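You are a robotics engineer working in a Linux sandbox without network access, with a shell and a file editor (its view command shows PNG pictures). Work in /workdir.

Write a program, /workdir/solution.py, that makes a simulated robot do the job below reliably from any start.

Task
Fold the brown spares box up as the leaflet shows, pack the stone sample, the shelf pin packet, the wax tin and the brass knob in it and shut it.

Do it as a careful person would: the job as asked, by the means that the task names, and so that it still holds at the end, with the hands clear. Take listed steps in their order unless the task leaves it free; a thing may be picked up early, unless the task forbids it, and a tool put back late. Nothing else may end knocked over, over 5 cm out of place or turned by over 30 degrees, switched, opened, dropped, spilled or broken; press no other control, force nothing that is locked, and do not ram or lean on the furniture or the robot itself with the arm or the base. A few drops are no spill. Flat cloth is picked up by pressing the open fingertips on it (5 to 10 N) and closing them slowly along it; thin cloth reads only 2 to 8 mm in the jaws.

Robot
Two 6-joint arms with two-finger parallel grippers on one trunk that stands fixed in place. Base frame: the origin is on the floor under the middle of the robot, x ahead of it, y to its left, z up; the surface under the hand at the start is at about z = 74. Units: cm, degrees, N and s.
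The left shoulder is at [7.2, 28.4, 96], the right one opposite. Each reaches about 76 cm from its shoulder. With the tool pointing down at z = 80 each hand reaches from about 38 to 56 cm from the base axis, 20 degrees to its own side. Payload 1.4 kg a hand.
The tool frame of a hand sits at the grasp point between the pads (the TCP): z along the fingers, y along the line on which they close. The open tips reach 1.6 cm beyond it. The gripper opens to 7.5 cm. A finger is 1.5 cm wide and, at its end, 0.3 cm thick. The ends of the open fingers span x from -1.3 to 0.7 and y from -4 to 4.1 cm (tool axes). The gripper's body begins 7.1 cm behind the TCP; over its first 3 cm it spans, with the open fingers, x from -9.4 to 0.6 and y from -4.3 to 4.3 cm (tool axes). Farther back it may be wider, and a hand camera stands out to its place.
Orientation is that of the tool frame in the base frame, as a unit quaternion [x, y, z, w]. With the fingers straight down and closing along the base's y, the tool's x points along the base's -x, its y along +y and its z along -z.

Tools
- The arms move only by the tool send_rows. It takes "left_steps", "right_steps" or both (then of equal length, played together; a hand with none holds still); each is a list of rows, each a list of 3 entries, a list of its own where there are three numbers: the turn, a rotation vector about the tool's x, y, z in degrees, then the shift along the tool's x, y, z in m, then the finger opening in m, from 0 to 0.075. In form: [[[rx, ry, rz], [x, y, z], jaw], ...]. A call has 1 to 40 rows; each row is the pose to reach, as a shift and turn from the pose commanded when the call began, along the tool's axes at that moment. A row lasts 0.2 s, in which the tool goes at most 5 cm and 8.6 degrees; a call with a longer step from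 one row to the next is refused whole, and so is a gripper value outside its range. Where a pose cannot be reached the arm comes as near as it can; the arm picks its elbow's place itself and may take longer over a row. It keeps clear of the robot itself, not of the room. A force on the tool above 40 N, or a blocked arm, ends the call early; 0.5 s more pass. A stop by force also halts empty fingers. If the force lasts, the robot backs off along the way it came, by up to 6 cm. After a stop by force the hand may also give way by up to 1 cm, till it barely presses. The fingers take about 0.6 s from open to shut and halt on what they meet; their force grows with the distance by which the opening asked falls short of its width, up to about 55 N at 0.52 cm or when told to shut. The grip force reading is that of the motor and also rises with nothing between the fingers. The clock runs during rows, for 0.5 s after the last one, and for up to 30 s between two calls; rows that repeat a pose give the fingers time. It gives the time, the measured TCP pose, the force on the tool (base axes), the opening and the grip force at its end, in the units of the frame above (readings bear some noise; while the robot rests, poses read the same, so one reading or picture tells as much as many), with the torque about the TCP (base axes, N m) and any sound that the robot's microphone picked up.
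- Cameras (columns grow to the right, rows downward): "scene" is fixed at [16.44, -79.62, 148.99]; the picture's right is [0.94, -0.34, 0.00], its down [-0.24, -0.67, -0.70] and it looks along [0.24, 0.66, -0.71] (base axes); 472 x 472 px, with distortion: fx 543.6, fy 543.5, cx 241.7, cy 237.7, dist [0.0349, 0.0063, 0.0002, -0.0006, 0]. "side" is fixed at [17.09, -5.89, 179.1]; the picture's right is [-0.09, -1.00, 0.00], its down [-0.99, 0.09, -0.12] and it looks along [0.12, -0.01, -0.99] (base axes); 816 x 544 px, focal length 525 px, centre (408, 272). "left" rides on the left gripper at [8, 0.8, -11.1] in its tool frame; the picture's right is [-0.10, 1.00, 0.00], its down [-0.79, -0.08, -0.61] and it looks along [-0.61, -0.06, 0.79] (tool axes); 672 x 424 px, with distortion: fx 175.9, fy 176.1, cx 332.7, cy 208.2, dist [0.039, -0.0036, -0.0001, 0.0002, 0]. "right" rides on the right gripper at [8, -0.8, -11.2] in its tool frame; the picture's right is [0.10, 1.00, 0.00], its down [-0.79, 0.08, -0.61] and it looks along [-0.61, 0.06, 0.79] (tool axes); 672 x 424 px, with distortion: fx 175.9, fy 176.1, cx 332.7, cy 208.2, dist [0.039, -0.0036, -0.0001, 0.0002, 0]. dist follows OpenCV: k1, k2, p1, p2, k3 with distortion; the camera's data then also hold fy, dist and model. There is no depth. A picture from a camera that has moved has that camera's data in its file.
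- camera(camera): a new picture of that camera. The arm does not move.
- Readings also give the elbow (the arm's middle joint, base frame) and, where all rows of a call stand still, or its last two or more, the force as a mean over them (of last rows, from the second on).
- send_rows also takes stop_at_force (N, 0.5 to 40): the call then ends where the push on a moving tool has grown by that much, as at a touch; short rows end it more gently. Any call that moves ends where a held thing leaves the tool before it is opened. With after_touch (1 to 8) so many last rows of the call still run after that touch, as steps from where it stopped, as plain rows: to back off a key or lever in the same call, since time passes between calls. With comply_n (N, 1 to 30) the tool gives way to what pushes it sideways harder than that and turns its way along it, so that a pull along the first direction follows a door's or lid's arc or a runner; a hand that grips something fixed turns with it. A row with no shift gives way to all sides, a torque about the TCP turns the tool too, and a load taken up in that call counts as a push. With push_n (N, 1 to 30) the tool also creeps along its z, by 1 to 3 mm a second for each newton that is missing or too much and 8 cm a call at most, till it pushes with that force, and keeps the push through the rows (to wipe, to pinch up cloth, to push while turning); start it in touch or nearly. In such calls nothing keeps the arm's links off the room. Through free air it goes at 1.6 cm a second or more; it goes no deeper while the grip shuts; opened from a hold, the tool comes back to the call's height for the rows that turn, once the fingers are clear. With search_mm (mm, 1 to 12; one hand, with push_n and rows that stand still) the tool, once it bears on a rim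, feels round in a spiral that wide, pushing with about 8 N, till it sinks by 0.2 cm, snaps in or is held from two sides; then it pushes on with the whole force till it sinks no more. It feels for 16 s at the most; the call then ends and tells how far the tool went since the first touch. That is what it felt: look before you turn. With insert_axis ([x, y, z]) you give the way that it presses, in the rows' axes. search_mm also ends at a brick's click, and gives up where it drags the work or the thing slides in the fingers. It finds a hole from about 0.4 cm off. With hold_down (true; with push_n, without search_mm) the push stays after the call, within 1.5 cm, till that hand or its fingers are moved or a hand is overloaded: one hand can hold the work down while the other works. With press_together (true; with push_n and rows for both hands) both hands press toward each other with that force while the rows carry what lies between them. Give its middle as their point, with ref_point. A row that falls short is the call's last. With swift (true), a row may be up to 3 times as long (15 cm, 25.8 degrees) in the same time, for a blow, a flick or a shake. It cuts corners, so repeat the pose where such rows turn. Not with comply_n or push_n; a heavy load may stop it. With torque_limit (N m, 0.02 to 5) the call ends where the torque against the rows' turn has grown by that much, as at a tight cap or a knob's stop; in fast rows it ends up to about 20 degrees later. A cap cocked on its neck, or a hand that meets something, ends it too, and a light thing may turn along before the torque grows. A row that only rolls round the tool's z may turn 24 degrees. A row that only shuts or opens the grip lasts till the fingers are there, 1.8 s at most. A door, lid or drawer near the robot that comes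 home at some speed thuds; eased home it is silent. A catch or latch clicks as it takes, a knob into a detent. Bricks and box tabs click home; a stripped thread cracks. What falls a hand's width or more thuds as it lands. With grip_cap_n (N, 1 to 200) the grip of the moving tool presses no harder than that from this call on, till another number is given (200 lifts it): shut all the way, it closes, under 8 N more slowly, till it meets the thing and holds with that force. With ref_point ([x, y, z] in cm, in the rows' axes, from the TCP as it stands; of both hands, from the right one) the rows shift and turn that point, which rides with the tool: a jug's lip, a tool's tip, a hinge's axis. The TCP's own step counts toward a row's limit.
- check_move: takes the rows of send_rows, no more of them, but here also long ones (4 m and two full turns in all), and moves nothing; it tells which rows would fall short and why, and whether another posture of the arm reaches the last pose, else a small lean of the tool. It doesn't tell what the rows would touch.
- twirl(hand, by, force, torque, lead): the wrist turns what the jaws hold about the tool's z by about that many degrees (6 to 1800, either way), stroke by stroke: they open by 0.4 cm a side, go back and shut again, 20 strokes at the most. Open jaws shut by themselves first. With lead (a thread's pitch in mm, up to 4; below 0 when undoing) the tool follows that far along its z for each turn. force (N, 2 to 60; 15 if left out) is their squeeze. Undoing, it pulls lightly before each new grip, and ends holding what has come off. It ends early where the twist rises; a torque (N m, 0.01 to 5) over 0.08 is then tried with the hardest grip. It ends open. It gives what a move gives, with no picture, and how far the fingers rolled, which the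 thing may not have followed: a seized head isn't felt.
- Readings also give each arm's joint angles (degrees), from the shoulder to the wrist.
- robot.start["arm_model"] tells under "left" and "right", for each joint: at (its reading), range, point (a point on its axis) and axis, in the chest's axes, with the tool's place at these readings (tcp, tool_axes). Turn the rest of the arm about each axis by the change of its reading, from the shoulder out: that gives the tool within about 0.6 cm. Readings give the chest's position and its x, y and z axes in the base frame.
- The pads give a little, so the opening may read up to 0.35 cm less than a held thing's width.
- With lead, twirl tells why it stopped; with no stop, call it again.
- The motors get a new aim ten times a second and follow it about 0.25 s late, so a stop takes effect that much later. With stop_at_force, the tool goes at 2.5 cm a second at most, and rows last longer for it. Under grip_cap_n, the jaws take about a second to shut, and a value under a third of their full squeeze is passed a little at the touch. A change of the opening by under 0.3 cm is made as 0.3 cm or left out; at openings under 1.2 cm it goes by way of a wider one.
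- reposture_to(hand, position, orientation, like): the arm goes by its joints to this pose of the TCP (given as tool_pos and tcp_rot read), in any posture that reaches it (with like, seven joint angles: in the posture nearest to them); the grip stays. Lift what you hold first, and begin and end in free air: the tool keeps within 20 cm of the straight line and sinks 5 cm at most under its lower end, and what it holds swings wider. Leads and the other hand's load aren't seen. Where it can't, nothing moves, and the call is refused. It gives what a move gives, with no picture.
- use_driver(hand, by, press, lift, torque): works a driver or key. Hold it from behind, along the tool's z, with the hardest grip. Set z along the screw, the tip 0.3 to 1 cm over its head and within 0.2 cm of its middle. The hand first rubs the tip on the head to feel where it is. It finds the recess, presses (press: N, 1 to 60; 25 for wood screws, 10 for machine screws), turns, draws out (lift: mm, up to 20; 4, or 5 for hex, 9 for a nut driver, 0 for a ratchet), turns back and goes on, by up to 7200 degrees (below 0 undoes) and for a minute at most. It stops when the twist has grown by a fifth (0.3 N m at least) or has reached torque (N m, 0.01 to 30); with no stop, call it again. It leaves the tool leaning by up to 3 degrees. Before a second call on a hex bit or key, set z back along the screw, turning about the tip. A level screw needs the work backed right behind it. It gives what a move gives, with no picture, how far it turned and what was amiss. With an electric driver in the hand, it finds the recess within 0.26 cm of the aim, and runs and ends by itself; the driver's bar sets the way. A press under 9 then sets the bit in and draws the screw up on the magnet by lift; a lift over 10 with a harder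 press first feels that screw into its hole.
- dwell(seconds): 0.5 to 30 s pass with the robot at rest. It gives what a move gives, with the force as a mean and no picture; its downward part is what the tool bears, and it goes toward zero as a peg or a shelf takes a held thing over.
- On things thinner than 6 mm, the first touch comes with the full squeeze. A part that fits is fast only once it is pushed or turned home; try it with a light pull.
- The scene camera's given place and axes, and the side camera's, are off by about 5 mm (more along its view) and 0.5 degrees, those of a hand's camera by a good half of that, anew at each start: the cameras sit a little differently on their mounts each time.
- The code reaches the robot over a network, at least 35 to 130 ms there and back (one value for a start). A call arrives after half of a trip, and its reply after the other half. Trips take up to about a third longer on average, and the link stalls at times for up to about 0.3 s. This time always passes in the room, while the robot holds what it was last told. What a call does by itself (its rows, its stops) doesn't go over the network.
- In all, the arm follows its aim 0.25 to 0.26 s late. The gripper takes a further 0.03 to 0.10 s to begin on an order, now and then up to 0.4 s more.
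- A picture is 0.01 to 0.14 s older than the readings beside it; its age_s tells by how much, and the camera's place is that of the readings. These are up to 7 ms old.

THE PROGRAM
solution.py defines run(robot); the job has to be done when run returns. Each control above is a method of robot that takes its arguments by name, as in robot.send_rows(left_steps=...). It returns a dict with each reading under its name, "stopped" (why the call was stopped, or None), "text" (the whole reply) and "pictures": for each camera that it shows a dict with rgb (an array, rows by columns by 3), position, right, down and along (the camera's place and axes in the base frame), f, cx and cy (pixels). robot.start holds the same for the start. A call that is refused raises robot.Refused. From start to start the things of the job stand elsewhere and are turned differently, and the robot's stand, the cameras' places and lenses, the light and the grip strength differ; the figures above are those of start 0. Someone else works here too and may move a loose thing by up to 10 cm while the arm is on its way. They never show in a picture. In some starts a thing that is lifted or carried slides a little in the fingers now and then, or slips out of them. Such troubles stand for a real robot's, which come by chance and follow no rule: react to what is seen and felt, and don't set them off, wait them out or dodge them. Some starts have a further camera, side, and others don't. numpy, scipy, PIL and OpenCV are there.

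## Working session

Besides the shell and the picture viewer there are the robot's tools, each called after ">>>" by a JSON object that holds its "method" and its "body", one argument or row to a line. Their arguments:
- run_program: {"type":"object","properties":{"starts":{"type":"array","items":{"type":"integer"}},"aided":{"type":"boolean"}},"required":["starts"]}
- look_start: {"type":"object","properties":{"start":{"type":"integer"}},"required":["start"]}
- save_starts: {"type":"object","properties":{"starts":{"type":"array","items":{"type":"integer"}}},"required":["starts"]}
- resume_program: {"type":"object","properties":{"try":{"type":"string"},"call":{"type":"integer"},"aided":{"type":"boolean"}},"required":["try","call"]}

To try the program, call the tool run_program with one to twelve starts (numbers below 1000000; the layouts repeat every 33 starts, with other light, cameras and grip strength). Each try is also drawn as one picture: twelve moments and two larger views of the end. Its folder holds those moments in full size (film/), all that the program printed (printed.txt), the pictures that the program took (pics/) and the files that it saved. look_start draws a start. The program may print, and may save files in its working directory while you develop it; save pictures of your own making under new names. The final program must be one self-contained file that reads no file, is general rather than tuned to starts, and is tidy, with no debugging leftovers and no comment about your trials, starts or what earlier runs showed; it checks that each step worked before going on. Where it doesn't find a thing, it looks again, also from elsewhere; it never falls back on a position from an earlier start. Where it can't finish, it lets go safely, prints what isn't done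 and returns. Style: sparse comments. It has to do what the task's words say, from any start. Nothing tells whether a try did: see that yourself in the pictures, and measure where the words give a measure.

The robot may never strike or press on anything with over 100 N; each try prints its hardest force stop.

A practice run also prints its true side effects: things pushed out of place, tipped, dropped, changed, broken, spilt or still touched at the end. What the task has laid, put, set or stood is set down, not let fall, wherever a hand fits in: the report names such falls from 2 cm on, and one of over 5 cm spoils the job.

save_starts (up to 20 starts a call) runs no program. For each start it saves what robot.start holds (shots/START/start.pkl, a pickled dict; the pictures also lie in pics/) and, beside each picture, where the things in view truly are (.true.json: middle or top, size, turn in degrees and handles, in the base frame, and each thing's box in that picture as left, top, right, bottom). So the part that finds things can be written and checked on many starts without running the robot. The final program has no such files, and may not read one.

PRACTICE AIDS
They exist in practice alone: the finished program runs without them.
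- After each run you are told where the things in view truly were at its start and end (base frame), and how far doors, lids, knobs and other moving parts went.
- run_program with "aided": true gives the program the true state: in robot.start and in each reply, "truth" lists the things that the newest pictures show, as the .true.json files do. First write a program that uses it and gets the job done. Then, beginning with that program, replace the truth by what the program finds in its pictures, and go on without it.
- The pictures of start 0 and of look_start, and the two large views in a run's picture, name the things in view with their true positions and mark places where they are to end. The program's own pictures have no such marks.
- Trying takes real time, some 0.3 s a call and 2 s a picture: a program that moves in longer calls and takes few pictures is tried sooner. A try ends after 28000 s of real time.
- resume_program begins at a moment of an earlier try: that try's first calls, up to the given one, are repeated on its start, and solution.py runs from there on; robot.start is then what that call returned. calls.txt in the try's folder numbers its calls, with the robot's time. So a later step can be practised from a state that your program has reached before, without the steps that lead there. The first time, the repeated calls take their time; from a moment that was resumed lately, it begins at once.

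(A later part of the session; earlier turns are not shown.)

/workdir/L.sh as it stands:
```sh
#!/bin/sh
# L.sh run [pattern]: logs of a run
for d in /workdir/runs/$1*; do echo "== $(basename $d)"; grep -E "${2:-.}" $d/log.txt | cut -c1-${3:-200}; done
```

>>> {"method": "run_program", "body": {
  "starts": [0,1,27],
  "aided": true
}}

```text
start 0: the program ran to its end; ended at 137 s after 83 calls; force stops 0; side effects: spares front is still touched; spares lid is still touched; picture: runs/044_start0/film.png
truly, at the start (base frame, cm): brown spares box middle [30.5, -16.8, 74.1], turned 107.0 degrees; stone sample middle [25.6, 16.1, 74.9], turned -72.0 degrees; brown spares box inside top [30.4, -16.9, 74.2], turned 107.0 degrees; shelf pin packet middle [36.7, 17.0, 74.9], turned -148.0 degrees; wax tin middle [26.1, -44.2, 74.9], turned -1.0 degrees; brass knob middle [48.4, -36.7, 75.0], turned -47.0 degrees; brown spares box right side middle [26.8, -4.7, 74.1], turned to 0.0 degrees (shut 90.0, open 0.0); brown spares box left back ear middle [25.1, -31.7, 74.1], turned to 0.0 degrees (shut 90.0, open 0.0); brown spares box left side middle [34.2, -29.0, 74.1], turned to -0.0 degrees (shut 90.0, open 0.0); brown spares box right front ear middle [36.0, -1.9, 74.1], turned to -0.0 degrees (shut 90.0, open 0.0); brown spares box right back ear middle [17.7, -7.5, 74.1], turned to 0.0 degrees (shut 90.0, open 0.0); brown spares box back wall middle [21.4, -19.6, 74.1], turned to -0.0 degrees (shut 90.0, open 0.0); brown spares box left lid wing middle [15.7, -33.7, 74.1], turned to 0.0 degrees (shut 90.0, open 0.0); brown spares box left front ear middle [43.5, -26.1, 74.1], turned to -0.0 degrees (shut 90.0, open 0.0); brown spares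 box lid middle [12.6, -22.3, 74.1], turned to -0.0 degrees (shut 90.0, open 0.0); brown spares box front wall middle [39.7, -14.0, 74.1], turned to -0.0 degrees (shut 90.0, open 0.0)
truly, at the end (base frame, cm): brown spares box middle [30.2, 3.6, 74.1], turned 165.0 degrees; stone sample middle [45.4, 34.1, 74.9], turned -90.0 degrees; brown spares box inside top [30.2, 3.5, 74.2], turned 165.0 degrees; shelf pin packet middle [35.8, 31.8, 74.9], turned -89.0 degrees; wax tin middle [26.1, -44.2, 74.9], turned -1.0 degrees; brass knob middle [48.4, -36.7, 75.0], turned -47.0 degrees; brown spares box front wall middle [32.8, 12.9, 74.1], turned to -0.0 degrees (shut 90.0, open 0.0); brown spares box wall top middle [33.5, 15.6, 74.1], turned to 0.5 degrees (shut 90.0, open 0.0); brown spares box lid middle [25.3, -14.5, 74.1], turned to 0.0 degrees (shut 90.0, open 0.0); brown spares box back wall middle [27.7, -5.6, 74.1], turned to -0.0 degrees (shut 90.0, open 0.0); brown spares box inner wall middle [34.2, 18.3, 74.1], turned to -0.0 degrees (shut 90.0, open 0.0); brown spares box left lid wing middle [36.5, -17.9, 74.1], turned to 0.1 degrees (shut 90.0, open 0.0); brown spares box right front ear middle [20.6, 16.3, 74.1], turned to 0.0 degrees (shut 90.0, open 0.0); brown spares box left back ear middle [40.0, -8.9, 74.1], turned to 0.1 degrees (shut 90.0, open 0.0); brown spares box lid flap middle [23.0, -23.0, 74.1], turned to 0.0 degrees (shut 90.0, open 0.0); brown spares box right lid wing middle [13.9, -11.7, 74.1], turned to 0.1 degrees (shut 90.0, open 0.0)
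truly, parts that move: brown spares box right side turns from 90 (shut) to 0 (open) degrees: 0 at the start, 0 to 0.1 on the way, 0 at the end; brown spares box left back ear turns from 90 (shut) to 0 (open) degrees: 0 at the start, 0 to 0.1 on the way, 0.1 at the end; brown spares box left side turns from 90 (shut) to 0 (open) degrees: -0 at the start, -0 to -0 on the way, 0 at the end; brown spares box right front ear turns from 90 (shut) to 0 (open) degrees: -0 at the start, -0.1 to -0 on the way, 0 at the end; brown spares box right back ear turns from 90 (shut) to 0 (open) degrees: 0 at the start, 0 to 0 on the way, 0 at the end; brown spares box back wall turns from 90 (shut) to 0 (open) degrees: -0 at the start, -0 to -0 on the way, -0 at the end; brown spares box left lid wing turns from 90 (shut) to 0 (open) degrees: 0 at the start, 0 to 0.1 on the way, 0.1 at the end; brown spares box left front ear turns from 90 (shut) to 0 (open) degrees: -0 at the start, -0 to -0 on the way, 0 at the end
lay: the right hand would meet the robot at [26.8 -9.9 73.3]
lay: the right hand would meet the robot at [26.8 -9.9 73.3]
lay: the right hand would meet the robot at [26.8 -9.9 73.3]
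FAILED Unreachable('the right hand would meet the robot at [ 26.4 -10.1  73.7]')

start 1: the program ran to its end; ended at 294 s after 159 calls; force stops 0; side effects: none; picture: runs/044_start1/film.png
truly, at the start (base frame, cm): brown spares box middle [45.0, -5.5, 74.1], turned -120.0 degrees; stone sample middle [37.7, 17.5, 74.9], turned -106.0 degrees; brown spares box inside top [45.1, -5.6, 74.2], turned -120.0 degrees; shelf pin packet middle [60.1, 21.4, 74.9], turned -70.0 degrees; wax tin middle [29.5, -21.4, 74.9], turned -5.0 degrees; brass knob middle [57.2, -24.1, 75.2], turned 150.0 degrees; brown spares box inner wall middle [31.9, 2.1, 74.1], turned to -0.0 degrees (shut 90.0, open 0.0); brown spares box wall top middle [34.3, 0.7, 74.1], turned to -0.0 degrees (shut 90.0, open 0.0); brown spares box left front ear middle [43.1, 10.3, 74.1], turned to -0.0 degrees (shut 90.0, open 0.0); brown spares box right front ear middle [30.3, -11.6, 74.1], turned to 0.0 degrees (shut 90.0, open 0.0); brown spares box front wall middle [36.8, -0.7, 74.1], turned to -0.0 degrees (shut 90.0, open 0.0); brown spares box right side middle [38.6, -16.5, 74.1], turned to 0.0 degrees (shut 90.0, open 0.0); brown spares box left side middle [51.4, 5.5, 74.1], turned to -0.0 degrees (shut 90.0, open 0.0); brown spares box right back ear middle [46.9, -21.3, 74.1], turned to 0.0 degrees (shut 90.0, open 0.0); brown spares box back wall middle [53.3, -10.3, 74.1], turned to -0.0 degrees (shut 90.0, open 0.0); brown spares box left back ear middle [59.6, 0.6, 74.1], turned to 0.0 degrees (shut 90.0, open 0.0)
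truly, at the end (base frame, cm): brown spares box middle [45.0, -5.3, 74.1], turned -120.0 degrees; stone sample middle [37.7, 17.5, 74.9], turned -106.0 degrees; brown spares box inside top [45.1, -5.4, 74.2], turned -120.0 degrees; shelf pin packet middle [60.1, 21.4, 74.9], turned -70.0 degrees; wax tin middle [29.5, -21.4, 74.9], turned -5.0 degrees; brass knob middle [58.2, -24.7, 75.2], turned 152.0 degrees; brown spares box right lid wing middle [55.7, -25.1, 74.1], turned to 0.0 degrees (shut 90.0, open 0.0); brown spares box lid middle [61.3, -14.7, 74.1], turned to 0.0 degrees (shut 90.0, open 0.0); brown spares box right back ear middle [46.9, -21.0, 74.1], turned to 0.0 degrees (shut 90.0, open 0.0); brown spares box lid flap middle [68.9, -19.1, 74.1], turned to 0.0 degrees (shut 90.0, open 0.0); brown spares box back wall middle [53.3, -10.1, 74.1], turned to -0.0 degrees (shut 90.0, open 0.0); brown spares box left front ear middle [43.0, 10.5, 74.1], turned to 0.0 degrees (shut 90.0, open 0.0); brown spares box right side middle [38.7, -16.3, 74.1], turned to 0.0 degrees (shut 90.0, open 0.0); brown spares box left lid wing middle [67.5, -4.7, 74.1], turned to 0.0 degrees (shut 90.0, open 0.0); brown spares box left back ear middle [59.6, 0.9, 74.1], turned to -0.0 degrees (shut 90.0, open 0.0); brown spares box inner wall middle [31.9, 2.3, 74.1], turned to -0.0 degrees (shut 90.0, open 0.0)
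truly, parts that move: brown spares box inner wall turns from 90 (shut) to 0 (open) degrees: -0 at the start, -0 to -0 on the way, -0 at the end; brown spares box wall top turns from 90 (shut) to 0 (open) degrees: -0 at the start, -0 to -0 on the way, -0 at the end; brown spares box left front ear turns from 90 (shut) to 0 (open) degrees: -0 at the start, -0 to -0 on the way, 0 at the end; brown spares box right front ear turns from 90 (shut) to 0 (open) degrees: 0 at the start, 0 to 0 on the way, 0 at the end; brown spares box front wall turns from 90 (shut) to 0 (open) degrees: -0 at the start, -0 to -0 on the way, 0 at the end; brown spares box right side turns from 90 (shut) to 0 (open) degrees: 0 at the start, 0 to 0 on the way, 0 at the end; brown spares box left side turns from 90 (shut) to 0 (open) degrees: -0 at the start, -0 to -0 on the way, 0 at the end; brown spares box right back ear turns from 90 (shut) to 0 (open) degrees: 0 at the start, 0 to 0 on the way, 0 at the end
clear: the right hand cannot reach [ 58.3 -23.5  82.9]
clear: the brass knob could not be taken
clear: the brass knob could not be taken
clear: the brass knob could not be taken
FAILED Trouble('the brass knob could not be taken')

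start 27: the program ran to its end; ended at 169 s after 114 calls; force stops 0; side effects: none; picture: runs/044_start27/film.png
truly, at the start (base frame, cm): brown spares box middle [44.7, 9.8, 74.1], turned -81.0 degrees; stone sample middle [55.1, 30.5, 74.9], turned 66.0 degrees; brown spares box inside top [44.8, 9.9, 74.2], turned -81.0 degrees; shelf pin packet middle [69.1, 31.5, 74.9], turned -98.0 degrees; wax tin middle [54.6, -15.6, 74.9], turned 160.0 degrees; brass knob middle [39.7, -14.7, 75.0], turned 29.0 degrees; brown spares box right front ear middle [37.1, -4.2, 74.1], turned to -0.0 degrees (shut 90.0, open 0.0); brown spares box left front ear middle [33.2, 20.9, 74.1], turned to -0.0 degrees (shut 90.0, open 0.0); brown spares box right side middle [46.6, -2.7, 74.1], turned to 0.0 degrees (shut 90.0, open 0.0); brown spares box left side middle [42.7, 22.4, 74.1], turned to 0.0 degrees (shut 90.0, open 0.0); brown spares box inner wall middle [29.7, 7.5, 74.1], turned to -0.0 degrees (shut 90.0, open 0.0); brown spares box wall top middle [32.4, 7.9, 74.1], turned to -0.0 degrees (shut 90.0, open 0.0); brown spares box front wall middle [35.2, 8.4, 74.1], turned to -0.0 degrees (shut 90.0, open 0.0); brown spares box left back ear middle [52.1, 23.8, 74.1], turned to 0.0 degrees (shut 90.0, open 0.0); brown spares box right back ear middle [56.0, -1.2, 74.1], turned to 0.0 degrees (shut 90.0, open 0.0); brown spares box back wall middle [54.1, 11.3, 74.1], turned to -0.0 degrees (shut 90.0, open 0.0)
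truly, at the end (base frame, cm): brown spares box middle [40.6, 1.9, 74.1], turned -87.0 degrees; stone sample middle [48.2, 34.6, 74.9], turned 94.0 degrees; brown spares box inside top [40.7, 1.9, 74.2], turned -87.0 degrees; shelf pin packet middle [37.3, 30.5, 74.9], turned -89.0 degrees; wax tin middle [39.4, -29.4, 74.9], turned -149.0 degrees; brass knob middle [49.4, -25.4, 75.0], turned 9.0 degrees; brown spares box left front ear middle [30.2, 14.0, 74.1], turned to 0.0 degrees (shut 90.0, open 0.0); brown spares box left side middle [39.9, 14.6, 74.1], turned to 0.0 degrees (shut 90.0, open 0.0); brown spares box right front ear middle [31.7, -11.3, 74.1], turned to 0.0 degrees (shut 90.0, open 0.0); brown spares box right side middle [41.3, -10.8, 74.1], turned to 0.0 degrees (shut 90.0, open 0.0); brown spares box left back ear middle [49.3, 15.1, 74.1], turned to 0.0 degrees (shut 90.0, open 0.0); brown spares box right back ear middle [50.8, -10.2, 74.1], turned to 0.0 degrees (shut 90.0, open 0.0); brown spares box front wall middle [31.0, 1.3, 74.1], turned to 0.0 degrees (shut 90.0, open 0.0); brown spares box wall top middle [28.2, 1.2, 74.1], turned to -0.0 degrees (shut 90.0, open 0.0); brown spares box inner wall middle [25.4, 1.0, 74.1], turned to -0.0 degrees (shut 90.0, open 0.0); brown spares box back wall middle [50.1, 2.4, 74.1], turned to 0.0 degrees (shut 90.0, open 0.0)
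truly, parts that move: brown spares box right front ear turns from 90 (shut) to 0 (open) degrees: -0 at the start, -0 to -0 on the way, 0 at the end; brown spares box left front ear turns from 90 (shut) to 0 (open) degrees: -0 at the start, -0 to -0 on the way, 0 at the end; brown spares box right side turns from 90 (shut) to 0 (open) degrees: 0 at the start, 0 to 0 on the way, 0 at the end; brown spares box left side turns from 90 (shut) to 0 (open) degrees: 0 at the start, 0 to 0 on the way, 0 at the end; brown spares box inner wall turns from 90 (shut) to 0 (open) degrees: -0 at the start, -0 to -0 on the way, -0 at the end; brown spares box wall top turns from 90 (shut) to 0 (open) degrees: -0 at the start, -0 to -0 on the way, -0 at the end; brown spares box front wall turns from 90 (shut) to 0 (open) degrees: -0 at the start, -0 to -0 on the way, 0 at the end; brown spares box left back ear turns from 90 (shut) to 0 (open) degrees: 0 at the start, 0 to 0 on the way, 0 at the end
```

```bash
cd /workdir
./L.sh 044 "SEEN|STATE|>>|END|NEAR|<-|pick:102[45]|drag:11(7|8)|close_look:.*w0" 140 | grep -v "1\.[3-7] e.*w0.0.*1\.[3-7] e\| [56]\.[0-9] e\|,[456]\.[0-9] e"
```

```text
== 044_start0
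16 SEEN survey 30.0,-16.7,-163.3 err 0.5,-0.2,-0.3
STATE survey call 16 t 12 | 30.5,-16.8,-163 
24 pick:1025 L -16.1,-30.2,0.5 e0.2,0.0,-0.0 w5.3 F[ 1 -1  3] | 30.5,-16.8,-163 
37 pick:1025 L -5.4,-32.7,0.4 e-0.0,-0.1,-0.1 w5.0 F[0 0 0] | 30.5,-16.8,-163 
43 SEEN clear 30.0,-16.7,-163.3 err 0.5,-0.2,-0.3
STATE clear call 43 t 60 | 30.5,-16.8,-163 
52 SEEN lay_out:1184 41.2,3.2,-125.7 err 0.3,-0.1,-0.7 sup 190/190
61 SEEN lay_out:1184 30.0,3.9,-105.6 err -0.1,-0.2,-0.6 sup 149/150
solve:317 <- plan:763 <- plan:42 <- move_both:770 <- move_both:51 <- move:796 <- withdraw:1214 <- carry_out:1236 Unreachable('the right hand
STATE fail call 80 t 137 | 30.2,3.6,-105 
END t 137 real 123 calls 83
== 044_start1
16 SEEN survey 44.7,-5.3,-29.7 err -0.3,0.0,0.3
STATE survey call 16 t 13 | 45.0,-5.5,-30 
24 pick:1025 R 21.0,-8.8,1.0 e0.3,0.5,-0.2 w3.3 F[6 4 2] | 45.0,-5.5,-30 
39 pick:1025 R 20.6,-10.1,0.7 e0.1,-0.1,-0.4 w3.3 F[4 2 2] | 45.0,-5.5,-30 
54 pick:1025 R 21.2,-9.3,1.2 e0.4,0.1,-0.1 w3.3 F[ 1 -1  2] | 45.0,-5.5,-30 
63 pick:1025 R 20.8,-10.1,0.8 e0.1,-0.1,-0.3 w3.3 F[5 2 4] | 45.0,-5.3,-30 
96 pick:1025 R 21.0,-9.9,0.8 e0.1,0.1,-0.4 w3.3 F[-3  0  1] | 45.0,-5.3,-30 
118 pick:1025 R 21.2,-9.8,1.1 e0.2,0.1,-0.0 w3.3 F[-5 -4  0] | 45.0,-5.3,-30 
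127 pick:1025 R 21.5,-9.9,1.3 e0.1,-0.1,0.2 w3.3 F[-4 -2  2] | 45.0,-5.3,-30 
136 pick:1025 R 21.9,-8.7,1.3 e0.2,0.2,0.0 w3.3 F[0 0 1] | 45.0,-5.3,-30 
145 pick:1025 R 21.9,-8.9,1.3 e0.1,0.2,-0.0 w3.3 F[-1 -1  2] | 45.0,-5.3,-30 
154 pick:1025 R 21.9,-9.1,1.3 e0.0,0.1,0.0 w3.3 F[-2 -1  2] | 45.0,-5.3,-30 
pick:1031 <- park:1055 <- clear_table:1137 <- carry_out:1231 Trouble('the brass knob could not be taken')
STATE fail call 156 t 293 | 45.0,-5.3,-30 
END t 293 real 211 calls 159
== 044_start27
16 SEEN survey 43.8,9.2,8.1 err -1.0,-0.5,-0.9
STATE survey call 16 t 12 | 44.7,9.8,9 
24 pick:1025 L 29.2,17.7,0.8 e0.1,0.1,0.0 w5.3 F[-7  0  7] | 44.7,9.8,9 
37 pick:1025 L 14.1,18.9,0.4 e-0.1,0.0,-0.1 w5.0 F[4 0 5] | 44.7,9.8,9 
59 pick:1025 R 6.9,-26.4,0.6 e0.3,0.1,0.1 w4.9 F[-4  0  0] | 44.7,9.8,9 
72 pick:1025 R -8.6,-23.3,1.2 e0.2,0.0,0.0 w1.7 F[0 1 2] | 44.7,9.8,9 
78 SEEN clear 43.8,9.2,8.1 err -1.0,-0.5,-0.9
STATE clear call 78 t 114 | 44.7,9.8,9 
87 SEEN lay_out:1184 39.7,1.3,2.5 err -0.9,-0.5,-0.5 sup 189/190
87 SEEN lay 39.7,1.3,2.5 err -0.9,-0.5,-0.5
STATE lay call 87 t 128 | 40.6,1.9,3 
109 close_look:1199 L -0.2,8.0,0.1 e-0.2,-0.0,0.5 w0.0 F[ 1  4 13] R -0.1,-7.9,-0.1 e-0.1,0.1,0.3 w0.0 F[ 1 -2  7] | 40.6,1.9,3 
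112 close_look:1199 L -0.0,8.8,0.1 e-0.0,-0.2,0.5 w0.0 F[-1  1  6] R 0.1,-8.9,-0.1 e0.1,0.1,0.3 w0.0 F[-3 -1  3] | 40.6,1.9,3 
114 SEEN close 39.7,1.1,2.5 err -1.0,-0.7,-0.5
STATE close call 114 t 169 | 40.6,1.9,3 
END t 169 real 132 calls 114
```

```bash
cd /workdir && ls -la . src dev | head -120
```

```text
.:
total 60
drwxr-xr-x  9 agent agent 4096 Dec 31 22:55 .
drwxr-xr-x 22 root  root  4096 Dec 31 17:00 ..
-rwxr-xr-x  1 agent agent  158 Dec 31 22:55 L.sh
drwxr-xr-x  3 agent agent 4096 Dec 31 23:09 dev
-rwxr-xr-x  1 agent agent   78 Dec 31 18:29 last.sh
drwxr-xr-x  2 agent agent 4096 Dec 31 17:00 pics
drwxr-xr-x 51 agent agent 4096 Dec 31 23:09 runs
drwxr-xr-x 35 agent agent 4096 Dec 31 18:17 shots
-rw-r--r--  1 agent agent  621 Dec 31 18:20 show_true.py
-rw-r--r--  1 agent agent   95 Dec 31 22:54 solution.py
drwxr-xr-x  2 agent agent 4096 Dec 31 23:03 src
drwxr-xr-x  3 agent agent 4096 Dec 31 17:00 start0
drwxr-xr-x  2 agent agent 4096 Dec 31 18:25 v

dev:
total 324
drwxr-xr-x 3 agent agent  4096 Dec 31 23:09 .
drwxr-xr-x 9 agent agent  4096 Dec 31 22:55 ..
drwxr-xr-x 2 agent agent  4096 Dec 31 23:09 __pycache__
-rw-r--r-- 1 agent agent  1729 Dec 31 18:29 aid.py
-rw-r--r-- 1 agent agent  6815 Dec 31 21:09 arm.py
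-rw-r--r-- 1 agent agent  3744 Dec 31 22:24 base.py
-rw-r--r-- 1 agent agent  1412 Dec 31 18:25 cam.py
-rw-r--r-- 1 agent agent 20346 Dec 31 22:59 cams.pkl
-rw-r--r-- 1 agent agent  1089 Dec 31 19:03 dry.py
-rw-r--r-- 1 agent agent  1088 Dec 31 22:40 exp.py
-rw-r--r-- 1 agent agent   722 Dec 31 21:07 exp_lid.py
-rw-r--r-- 1 agent agent  1555 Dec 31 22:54 fake.py
-rw-r--r-- 1 agent agent  2512 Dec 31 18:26 flatfit.py
-rw-r--r-- 1 agent agent  5765 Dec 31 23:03 harness.py
-rw-r--r-- 1 agent agent 54627 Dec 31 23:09 job.py
-rw-r--r-- 1 agent agent  1805 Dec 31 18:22 kin.py
-rw-r--r-- 1 agent agent 58202 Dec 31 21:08 map2.pkl
-rwxr-xr-x 1 agent agent    60 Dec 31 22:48 mk.sh
-rw-r--r-- 1 agent agent  2288 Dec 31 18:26 model.py
-rw-r--r-- 1 agent agent 14829 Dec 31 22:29 steps.py
-rw-r--r-- 1 agent agent   978 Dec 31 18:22 t1.py
-rw-r--r-- 1 agent agent   487 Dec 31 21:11 t10.py
-rw-r--r-- 1 agent agent  1211 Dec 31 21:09 t11.py
-rw-r--r-- 1 agent agent  1390 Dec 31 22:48 t12.py
-rw-r--r-- 1 agent agent   678 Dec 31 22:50 t13.py
-rw-r--r-- 1 agent agent  1207 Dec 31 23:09 t14.py
-rw-r--r-- 1 agent agent   308 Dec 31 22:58 t15.py
-rw-r--r-- 1 agent agent  1268 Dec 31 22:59 t16.py
-rw-r--r-- 1 agent agent  1119 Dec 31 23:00 t17.py
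-rw-r--r-- 1 agent agent   823 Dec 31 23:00 t18.py
-rw-r--r-- 1 agent agent   620 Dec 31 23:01 t19.py
-rw-r--r-- 1 agent agent  2460 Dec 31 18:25 t2.py
-rw-r--r-- 1 agent agent   605 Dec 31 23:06 t20.py
-rw-r--r-- 1 agent agent   427 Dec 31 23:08 t21.py
-rw-r--r-- 1 agent agent    94 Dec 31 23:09 t22.py
-rw-r--r-- 1 agent agent   877 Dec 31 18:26 t3.py
-rw-r--r-- 1 agent agent  2570 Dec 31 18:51 t4.py
-rw-r--r-- 1 agent agent   714 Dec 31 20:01 t5.py
-rw-r--r-- 1 agent agent  1279 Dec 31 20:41 t6.py
-rw-r--r-- 1 agent agent   492 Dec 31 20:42 t7.py
-rw-r--r-- 1 agent agent  1090 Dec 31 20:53 t8.py
-rw-r--r-- 1 agent agent   799 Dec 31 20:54 t9.py
-rw-r--r-- 1 agent agent  2950 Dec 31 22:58 tools.py
-rw-r--r-- 1 agent agent   360 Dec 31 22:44 truths.py
-rw-r--r-- 1 agent agent   967 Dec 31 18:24 vw.py

src:
total 80
drwxr-xr-x 2 agent agent  4096 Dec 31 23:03 .
drwxr-xr-x 9 agent agent  4096 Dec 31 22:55 ..
-rw-r--r-- 1 agent agent  6142 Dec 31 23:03 a_geometry.py
-rw-r--r-- 1 agent agent  6519 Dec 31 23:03 b_arm.py
-rw-r--r-- 1 agent agent 17602 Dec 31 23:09 c_vision.py
-rw-r--r-- 1 agent agent  9102 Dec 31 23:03 d_cell.py
-rw-r--r-- 1 agent agent  8308 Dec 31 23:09 e_things.py
-rw-r--r-- 1 agent agent  5551 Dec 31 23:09 f_blank.py
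-rw-r--r-- 1 agent agent  1403 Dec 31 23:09 z_run.py
```

```bash
cd /workdir && wc -l src/*.py dev/steps.py dev/harness.py && cat src/a_geometry.py src/b_arm.py
```

```text
  209 src/a_geometry.py
  137 src/b_arm.py
  359 src/c_vision.py
  197 src/d_cell.py
  170 src/e_things.py
  129 src/f_blank.py
   35 src/z_run.py
  185 dev/steps.py
  101 dev/harness.py
 1522 total
"""Folds the spares box from its flat blank, packs the four things in it and shuts it.

Lengths are in cm, angles in degrees. The box frame lies under the middle of the box's floor,
with X from the front wall to the lid, Y across and Z up.
"""
import re
from collections import namedtuple
from functools import lru_cache

import cv2
import numpy as np
from scipy.optimize import least_squares
from scipy.spatial.transform import Rotation

cv2.setNumThreads(1)

HANDS = ('left', 'right')
SIDE = {'left': 1, 'right': -1}
OTHER = {'left': 'right', 'right': 'left'}
TABLE = 74.0


class Trouble(Exception):
    """A step did not go as it should."""


class Unreachable(Trouble):
    """A planned move is out of reach or too near the robot's body."""


# ---------------------------------------------------------------- geometry

inv, norm = np.linalg.inv, np.linalg.norm


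def sin(a):
    return np.sin(np.radians(a))


def cos(a):
    return np.cos(np.radians(a))


def wrap(a, period=360):
    return (a + period / 2) % period - period / 2


def turn(v):
    """Rotation matrix of a rotation vector."""
    return cv2.Rodrigues(np.radians(np.asarray(v, float)))[0]


def turn_of(R):
    return np.degrees(Rotation.from_matrix(R).as_rotvec())


def rx(a):
    return turn((a, 0, 0))


def ry(a):
    return turn((0, a, 0))


def rz(a):
    return turn((0, 0, a))


def pose(R=None, p=(0, 0, 0)):
    P = np.eye(4)
    if R is not None:
        P[:3, :3] = R
    P[:3, 3] = p
    return P


def shift(x=0, y=0, z=0):
    return pose(None, (x, y, z))


def about(R, p):
    return pose(R, p - R @ np.asarray(p, float))


def flat(x, y, yaw):
    return pose(rz(yaw), (x, y, TABLE))


def yaw_of(P):
    return np.degrees(np.arctan2(P[1, 0], P[0, 0]))


def apply(P, points):
    return np.asarray(points, float) @ P[:3, :3].T + P[:3, 3]


def blend(A, B, k):
    return pose(turn(k * turn_of(B[:3, :3] @ A[:3, :3].T)) @ A[:3, :3], A[:3, 3] + k * (B[:3, 3] - A[:3, 3]))


def nudged(P, d):
    return pose(turn(d[3:]) @ P[:3, :3], P[:3, 3] + d[:3])


def difference(A, B):
    return np.r_[B[:3, 3] - A[:3, 3], turn_of(B[:3, :3] @ A[:3, :3].T)]


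def apart(A, B):
    return norm(difference(A, B).reshape(2, 3), axis=1)


def squared_up(M):
    u, _, vt = np.linalg.svd(np.asarray(M, float))
    return u @ vt


def sweep(a, b, step):
    return np.linspace(a, b, int(np.ceil(abs(b - a) / step)) + 1)


# ---------------------------------------------------------------- the blank

CARD = 0.16
Panel = namedtuple('Panel', 'parent outline pivot axis')


def mirrored(outline):
    return [(x, -y) for x, y in outline][::-1]


def across(*half):
    return list(half) + mirrored(half)


def blank_panels():
    panels = {
        'floor': Panel(None, across((6.95, 10.1), (-6.95, 10.1)), (0, 0), (0, 0)),
        'front': Panel('floor', across((-6.95, 10.1), (-12.2, 10.1)), (-6.95, 0), (0, 1)),
        'top': Panel('front', across((-12.2, 9.9), (-12.66, 9.9)), (-12.2, 0), (0, 1)),
        'inner': Panel('top', across((-12.66, 9.9), (-17.76, 9.6)), (-12.66, 0), (0, 1)),
        'back': Panel('floor', across((12.2, 10.1), (6.95, 10.1)), (6.95, 0), (0, -1)),
        'lid': Panel('back', across((25.35, 9.75), (12.2, 9.75)), (12.2, 0), (0, -1)),
        'flap': Panel('lid', across((29.85, 8.1), (25.35, 9.25)), (25.35, 0), (0, -1)),
    }
    side = [(-6.75, 10.1), (6.75, 10.1), (6.75, 15.3), (-6.75, 15.3)]
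    front_ear = [(-6.75, 10.4), (-6.75, 15.15), (-10.7, 15.15), (-12.6, 14.2), (-12.6, 10.4)]
    back_ear = [(6.75, 10.4), (12.45, 10.4), (12.45, 14.2), (10.55, 15.15), (6.75, 15.15)]
    wing = [(12.7, 9.75), (24.85, 9.75), (23.2, 14.2), (17.6, 14.2), (15.9, 13.35), (14.4, 12.35), (13.3, 11.25)]
    for hand, g in SIDE.items():
        own = list if g > 0 else mirrored
        panels[hand + ' side'] = Panel('floor', own(side), (0, g * 10.1), (g, 0))
        panels[hand + ' front ear'] = Panel(hand + ' side', own(front_ear), (-6.75, g * 12), (0, 1))
        panels[hand + ' back ear'] = Panel(hand + ' side', own(back_ear), (6.75, g * 12), (0, -1))
        panels[hand + ' wing'] = Panel('lid', own(wing), (18, g * 9.75), (g, 0))
    return panels


PANELS = blank_panels()
NAMES = list(PANELS)


def frames(angles):
    """Each panel's pose in the box frame; points of the flat blank are its local coordinates."""
    out = {'floor': np.eye(4)}
    for name, p in list(PANELS.items())[1:]:
        a = angles.get(name, 0)
        out[name] = out[p.parent] @ about(turn((a * p.axis[0], a * p.axis[1], 0)), (*p.pivot, CARD / 2))
    return out


def hangs_on(name, hinge):
    return name is not None and (name == hinge or hangs_on(PANELS[name].parent, hinge))


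def outline_tables():
    bounds = np.zeros((len(NAMES), 7, 3))
    samples = []
    for k, p in enumerate(PANELS.values()):
        corners = np.array(p.outline, float)
        for i, (a, b) in enumerate(zip(corners, np.roll(corners, -1, 0))):
            d = (b - a) / norm(b - a)
            out = np.array([d[1], -d[0]])
            bounds[k, i] = (*out, -out @ a)
            n = int(round(norm(b - a) / 0.8))
            samples += [(k, *(a + (b - a) * (j + 0.5) / n), *d, *out) for j in range(n)]
    samples = np.array(samples)
    return bounds, samples[:, 0].astype(int), samples[:, 1:3], samples[:, 3:5], samples[:, 5:7]


BOUNDS, EDGE_PANEL, EDGE_POINT, EDGE_ALONG, EDGE_OUT = outline_tables()
MOVES = {hinge: np.array([hangs_on(n, hinge) for n in NAMES]) for hinge in NAMES}
CORNERS = [np.c_[p.outline, np.full(len(p.outline), CARD / 2)] for p in PANELS.values()]


def placed(box, angles):
    return box @ np.array(list(frames(angles).values()))


def card_distance(panels, points):
    """About how far each point is from the nearest card."""
    local = (np.asarray(points, float) - panels[:, None, :3, 3]) @ panels[:, :3, :3]
    beside = (BOUNDS[..., :2] @ local[..., :2].transpose(0, 2, 1) + BOUNDS[..., 2:]).max(1).clip(0)
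    return np.hypot(beside, local[..., 2]).min(0)


def far_extent(box, angles):
    """The largest x that the box reaches."""
    return max(apply(P, corners)[:, 0].max() for P, corners in zip(placed(box, angles), CORNERS))


# ---------------------------------------------------------------- the arms

JOINTS = [0, 1, 3, 4, 5, 6]
TIP = shift(z=1.6)
OPEN = 7.5
DOWN = ry(180)
FRICTION_LAG = np.array([0.07, 0.2, 0.23, 0.7, 0.55, 0.65])
# Balls (x, y, z, radius) round the gripper, in the frame of the fingertips.
BALLS = np.array([[8.9, 0, -13.8, 2.3], [0, 0, -1, 2.5]]
                 + [[x, y, -6.6, 4.3] for x in (-8.4, -2) for y in (-3.5, 0, 3.5)]
                 + [[-4.4, 0, z, 3.4] for z in range(-12, -22, -3)] + [[x, 0, -14, 1.4] for x in (0, 3, 6)])
BEAM = [(x, y, z) for x in (-15, 15.4) for y in (-45, 45) for z in (79.6, 85.5)]


def lean(hand, roll=0, pitch=0, yaw=0):
    """Fingers down; the wrist leans to its own side (roll) or to the robot (pitch), the body swings in (yaw)."""
    g = SIDE[hand]
    return rx(-g * roll) @ ry(-pitch) @ rz(-g * yaw) @ DOWN


@lru_cache(None)
def gripper_parts(jaw):
    """Corners of the gripper's convex parts, in the frame of the fingertips."""
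    parts = []
    for g in (1, -1):
        for span in (((0, -0.6), (4.5, -4.5)), ((4.5, -4.5), (6.2, -9.4), (8, -9.4))):
            parts.append([(x, g * (jaw / 2 + t), -d) for d, wide in span for x in (0.7, wide)
                          for t in (0, 0.3 + 0.26 * d)])
    parts.append([(x, y, z) for x in (-9.4, 0.7) for y in (-4.3, 4.3) for z in (-8, -10.5)])
    parts.append([(-4.4 + 2.9 * cos(a), 2.9 * sin(a), z) for a in range(0, 360, 45) for z in (-10.5, -21)])
    parts.append([(x, y, z) for x, z in ((7, -14), (10, -14), (8.6, -12.4), (8.6, -15.4)) for y in (-2, 2)])
    return [np.array(p, float) for p in parts]


@lru_cache(None)
def gripper_skin(jaw):
    """Points all over the gripper, in the frame of the fingertips."""
    return np.unique(np.concatenate([(k * part[:, None] + (1 - k) * part).reshape(-1, 3)
                                     for part in gripper_parts(jaw) for k in (0.25, 0.5)]).round(1), axis=0)


class Arm:
    """Kinematics, calibration and row planning of one arm. Poses are those of the fingertips."""

    def __init__(self, hand, start):
        model, chest = start['arm_model'][hand], np.array(start['chest position'])
        self.hand = hand
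        self.zero = np.array(model['at'])[JOINTS]
        self.limits = np.array(model['range'], float)[JOINTS]
        self.points = np.array(model['point'])[JOINTS] + chest
        axes = np.array(model['axis'])[JOINTS]
        self.axes = axes / norm(axes, axis=1)[:, None]
        self.tool = pose(squared_up(np.transpose(model['tool_axes'])), model['tcp'] + chest)
        # joint offsets (6), camera shift and turn (6), shoulder shift and yaw (4)
        self.errors = np.zeros(16)
        self.jaw, self.offset = min(start[hand + '_gripper_width'], OPEN), np.zeros(3)
        self.read(start)
        self.resync()

    def read(self, reply):
        h = self.hand
        self.q = np.array(reply[h + '_joint angles'])[JOINTS]
        self.reading = pose(Rotation.from_quat(reply[h + '_tcp_rot']).as_matrix(), reply[h + '_tool_pos'])
        self.force = np.array(reply[h + '_force'])
        self.width = reply[h + '_gripper_width']

    def resync(self):
        self.sent, self.q_sent, self.aim, self.heading = self.reading, self.q, self.now(), np.zeros(6)

    def chain(self, q):
        A, axes, points = np.eye(4), [], []
        for axis, point, angle in zip(self.axes, self.points, q - self.zero):
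            axes.append(A[:3, :3] @ axis)
            points.append(apply(A, point))
            A = A @ about(turn(axis * angle), point)
        return A @ self.tool, np.array(axes), np.array(points)

    def shoulder(self, errors):
        return shift(*errors[12:15]) @ about(rz(errors[15]), self.points[0])

    def true_tool(self, q, reading, errors):
        return self.shoulder(errors) @ self.chain(q + errors[:6])[0] @ inv(self.chain(q)[0]) @ reading

    def true_camera(self, q, reading, camera, errors):
        mount = pose(turn(errors[9:12]), errors[6:9])
        return self.true_tool(q, reading, errors) @ inv(reading) @ camera @ mount

    def now(self):
        return self.true_tool(self.q, self.reading, self.errors) @ TIP

    def solve(self, P, q):
        """Joint readings that bring the fingertips to P, searched from q."""
        goal, bias = inv(self.shoulder(self.errors)) @ P @ inv(TIP), self.errors[:6]
        for _ in range(30):
            C, axes, points = self.chain(q + bias)
            miss = np.r_[goal[:3, 3] - C[:3, 3], 15 * np.radians(turn_of(goal[:3, :3] @ C[:3, :3].T))]
            if norm(miss) < 0.01:
                break
            J = np.vstack([np.cross(axes, C[:3, 3] - points).T, 15 * axes.T])
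            step = np.linalg.solve(J.T @ J + np.eye(6), J.T @ miss)
            step *= min(1, 0.4 / abs(step).max())
            q = np.clip(q + np.degrees(step), self.limits[:, 0] + 1, self.limits[:, 1] - 1)
        if norm(miss) > 0.05:
            raise Unreachable(f'the {self.hand} hand cannot reach {P[:3, 3].round(1)}')
        if self.room(q) < 0.6:
            raise Unreachable(f'the {self.hand} hand would meet the robot at {P[:3, 3].round(1)}')
        return q

    def room(self, q):
        """Clearance of hand and wrist from the beam that carries the arms."""
        C, _, points = self.chain(q)
        centres = np.r_[apply(C @ TIP, BALLS[:, :3]), points[3:5]]
        d = np.c_[centres[:, 0] - 15.4, np.maximum(79.6 - centres[:, 2], centres[:, 2] - 85.5)]
        return (norm(np.maximum(d, 0), axis=1) + np.minimum(d.max(1), 0) - np.r_[BALLS[:, 3], 5.6, 5.1]).min()

    def command(self, aim, q, jaw):
        """The TCP pose to send for a row, leading each joint by its friction."""
        self.heading = np.clip(self.heading + (q - self.q_sent) / 0.15, -1, 1)
        self.aim, self.q_sent, self.jaw = aim, q, jaw
        self.sent = self.chain(q + FRICTION_LAG * self.heading)[0]
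        return self.sent

    def miss(self):
        return self.aim[:3, 3] - self.now()[:3, 3]

    def trim(self, gain=1.0, limit=2.0):
        offset = self.offset + gain * self.miss()
        self.offset = offset * min(1, limit / max(norm(offset), 1e-6))

    def silhouette(self):
        """Convex point sets that cover gripper and arm."""
        P, points = self.now(), self.chain(self.q)[2]
        cube = np.array([(x, y, z) for x in (-1, 1) for y in (-1, 1) for z in (-1, 1)])
        links = [np.r_[a + 4 * cube, b + 4 * cube] for a, b in zip(points[:4], points[1:5])]
        return [apply(P, part) for part in gripper_parts(round(self.width, 1))], links
```

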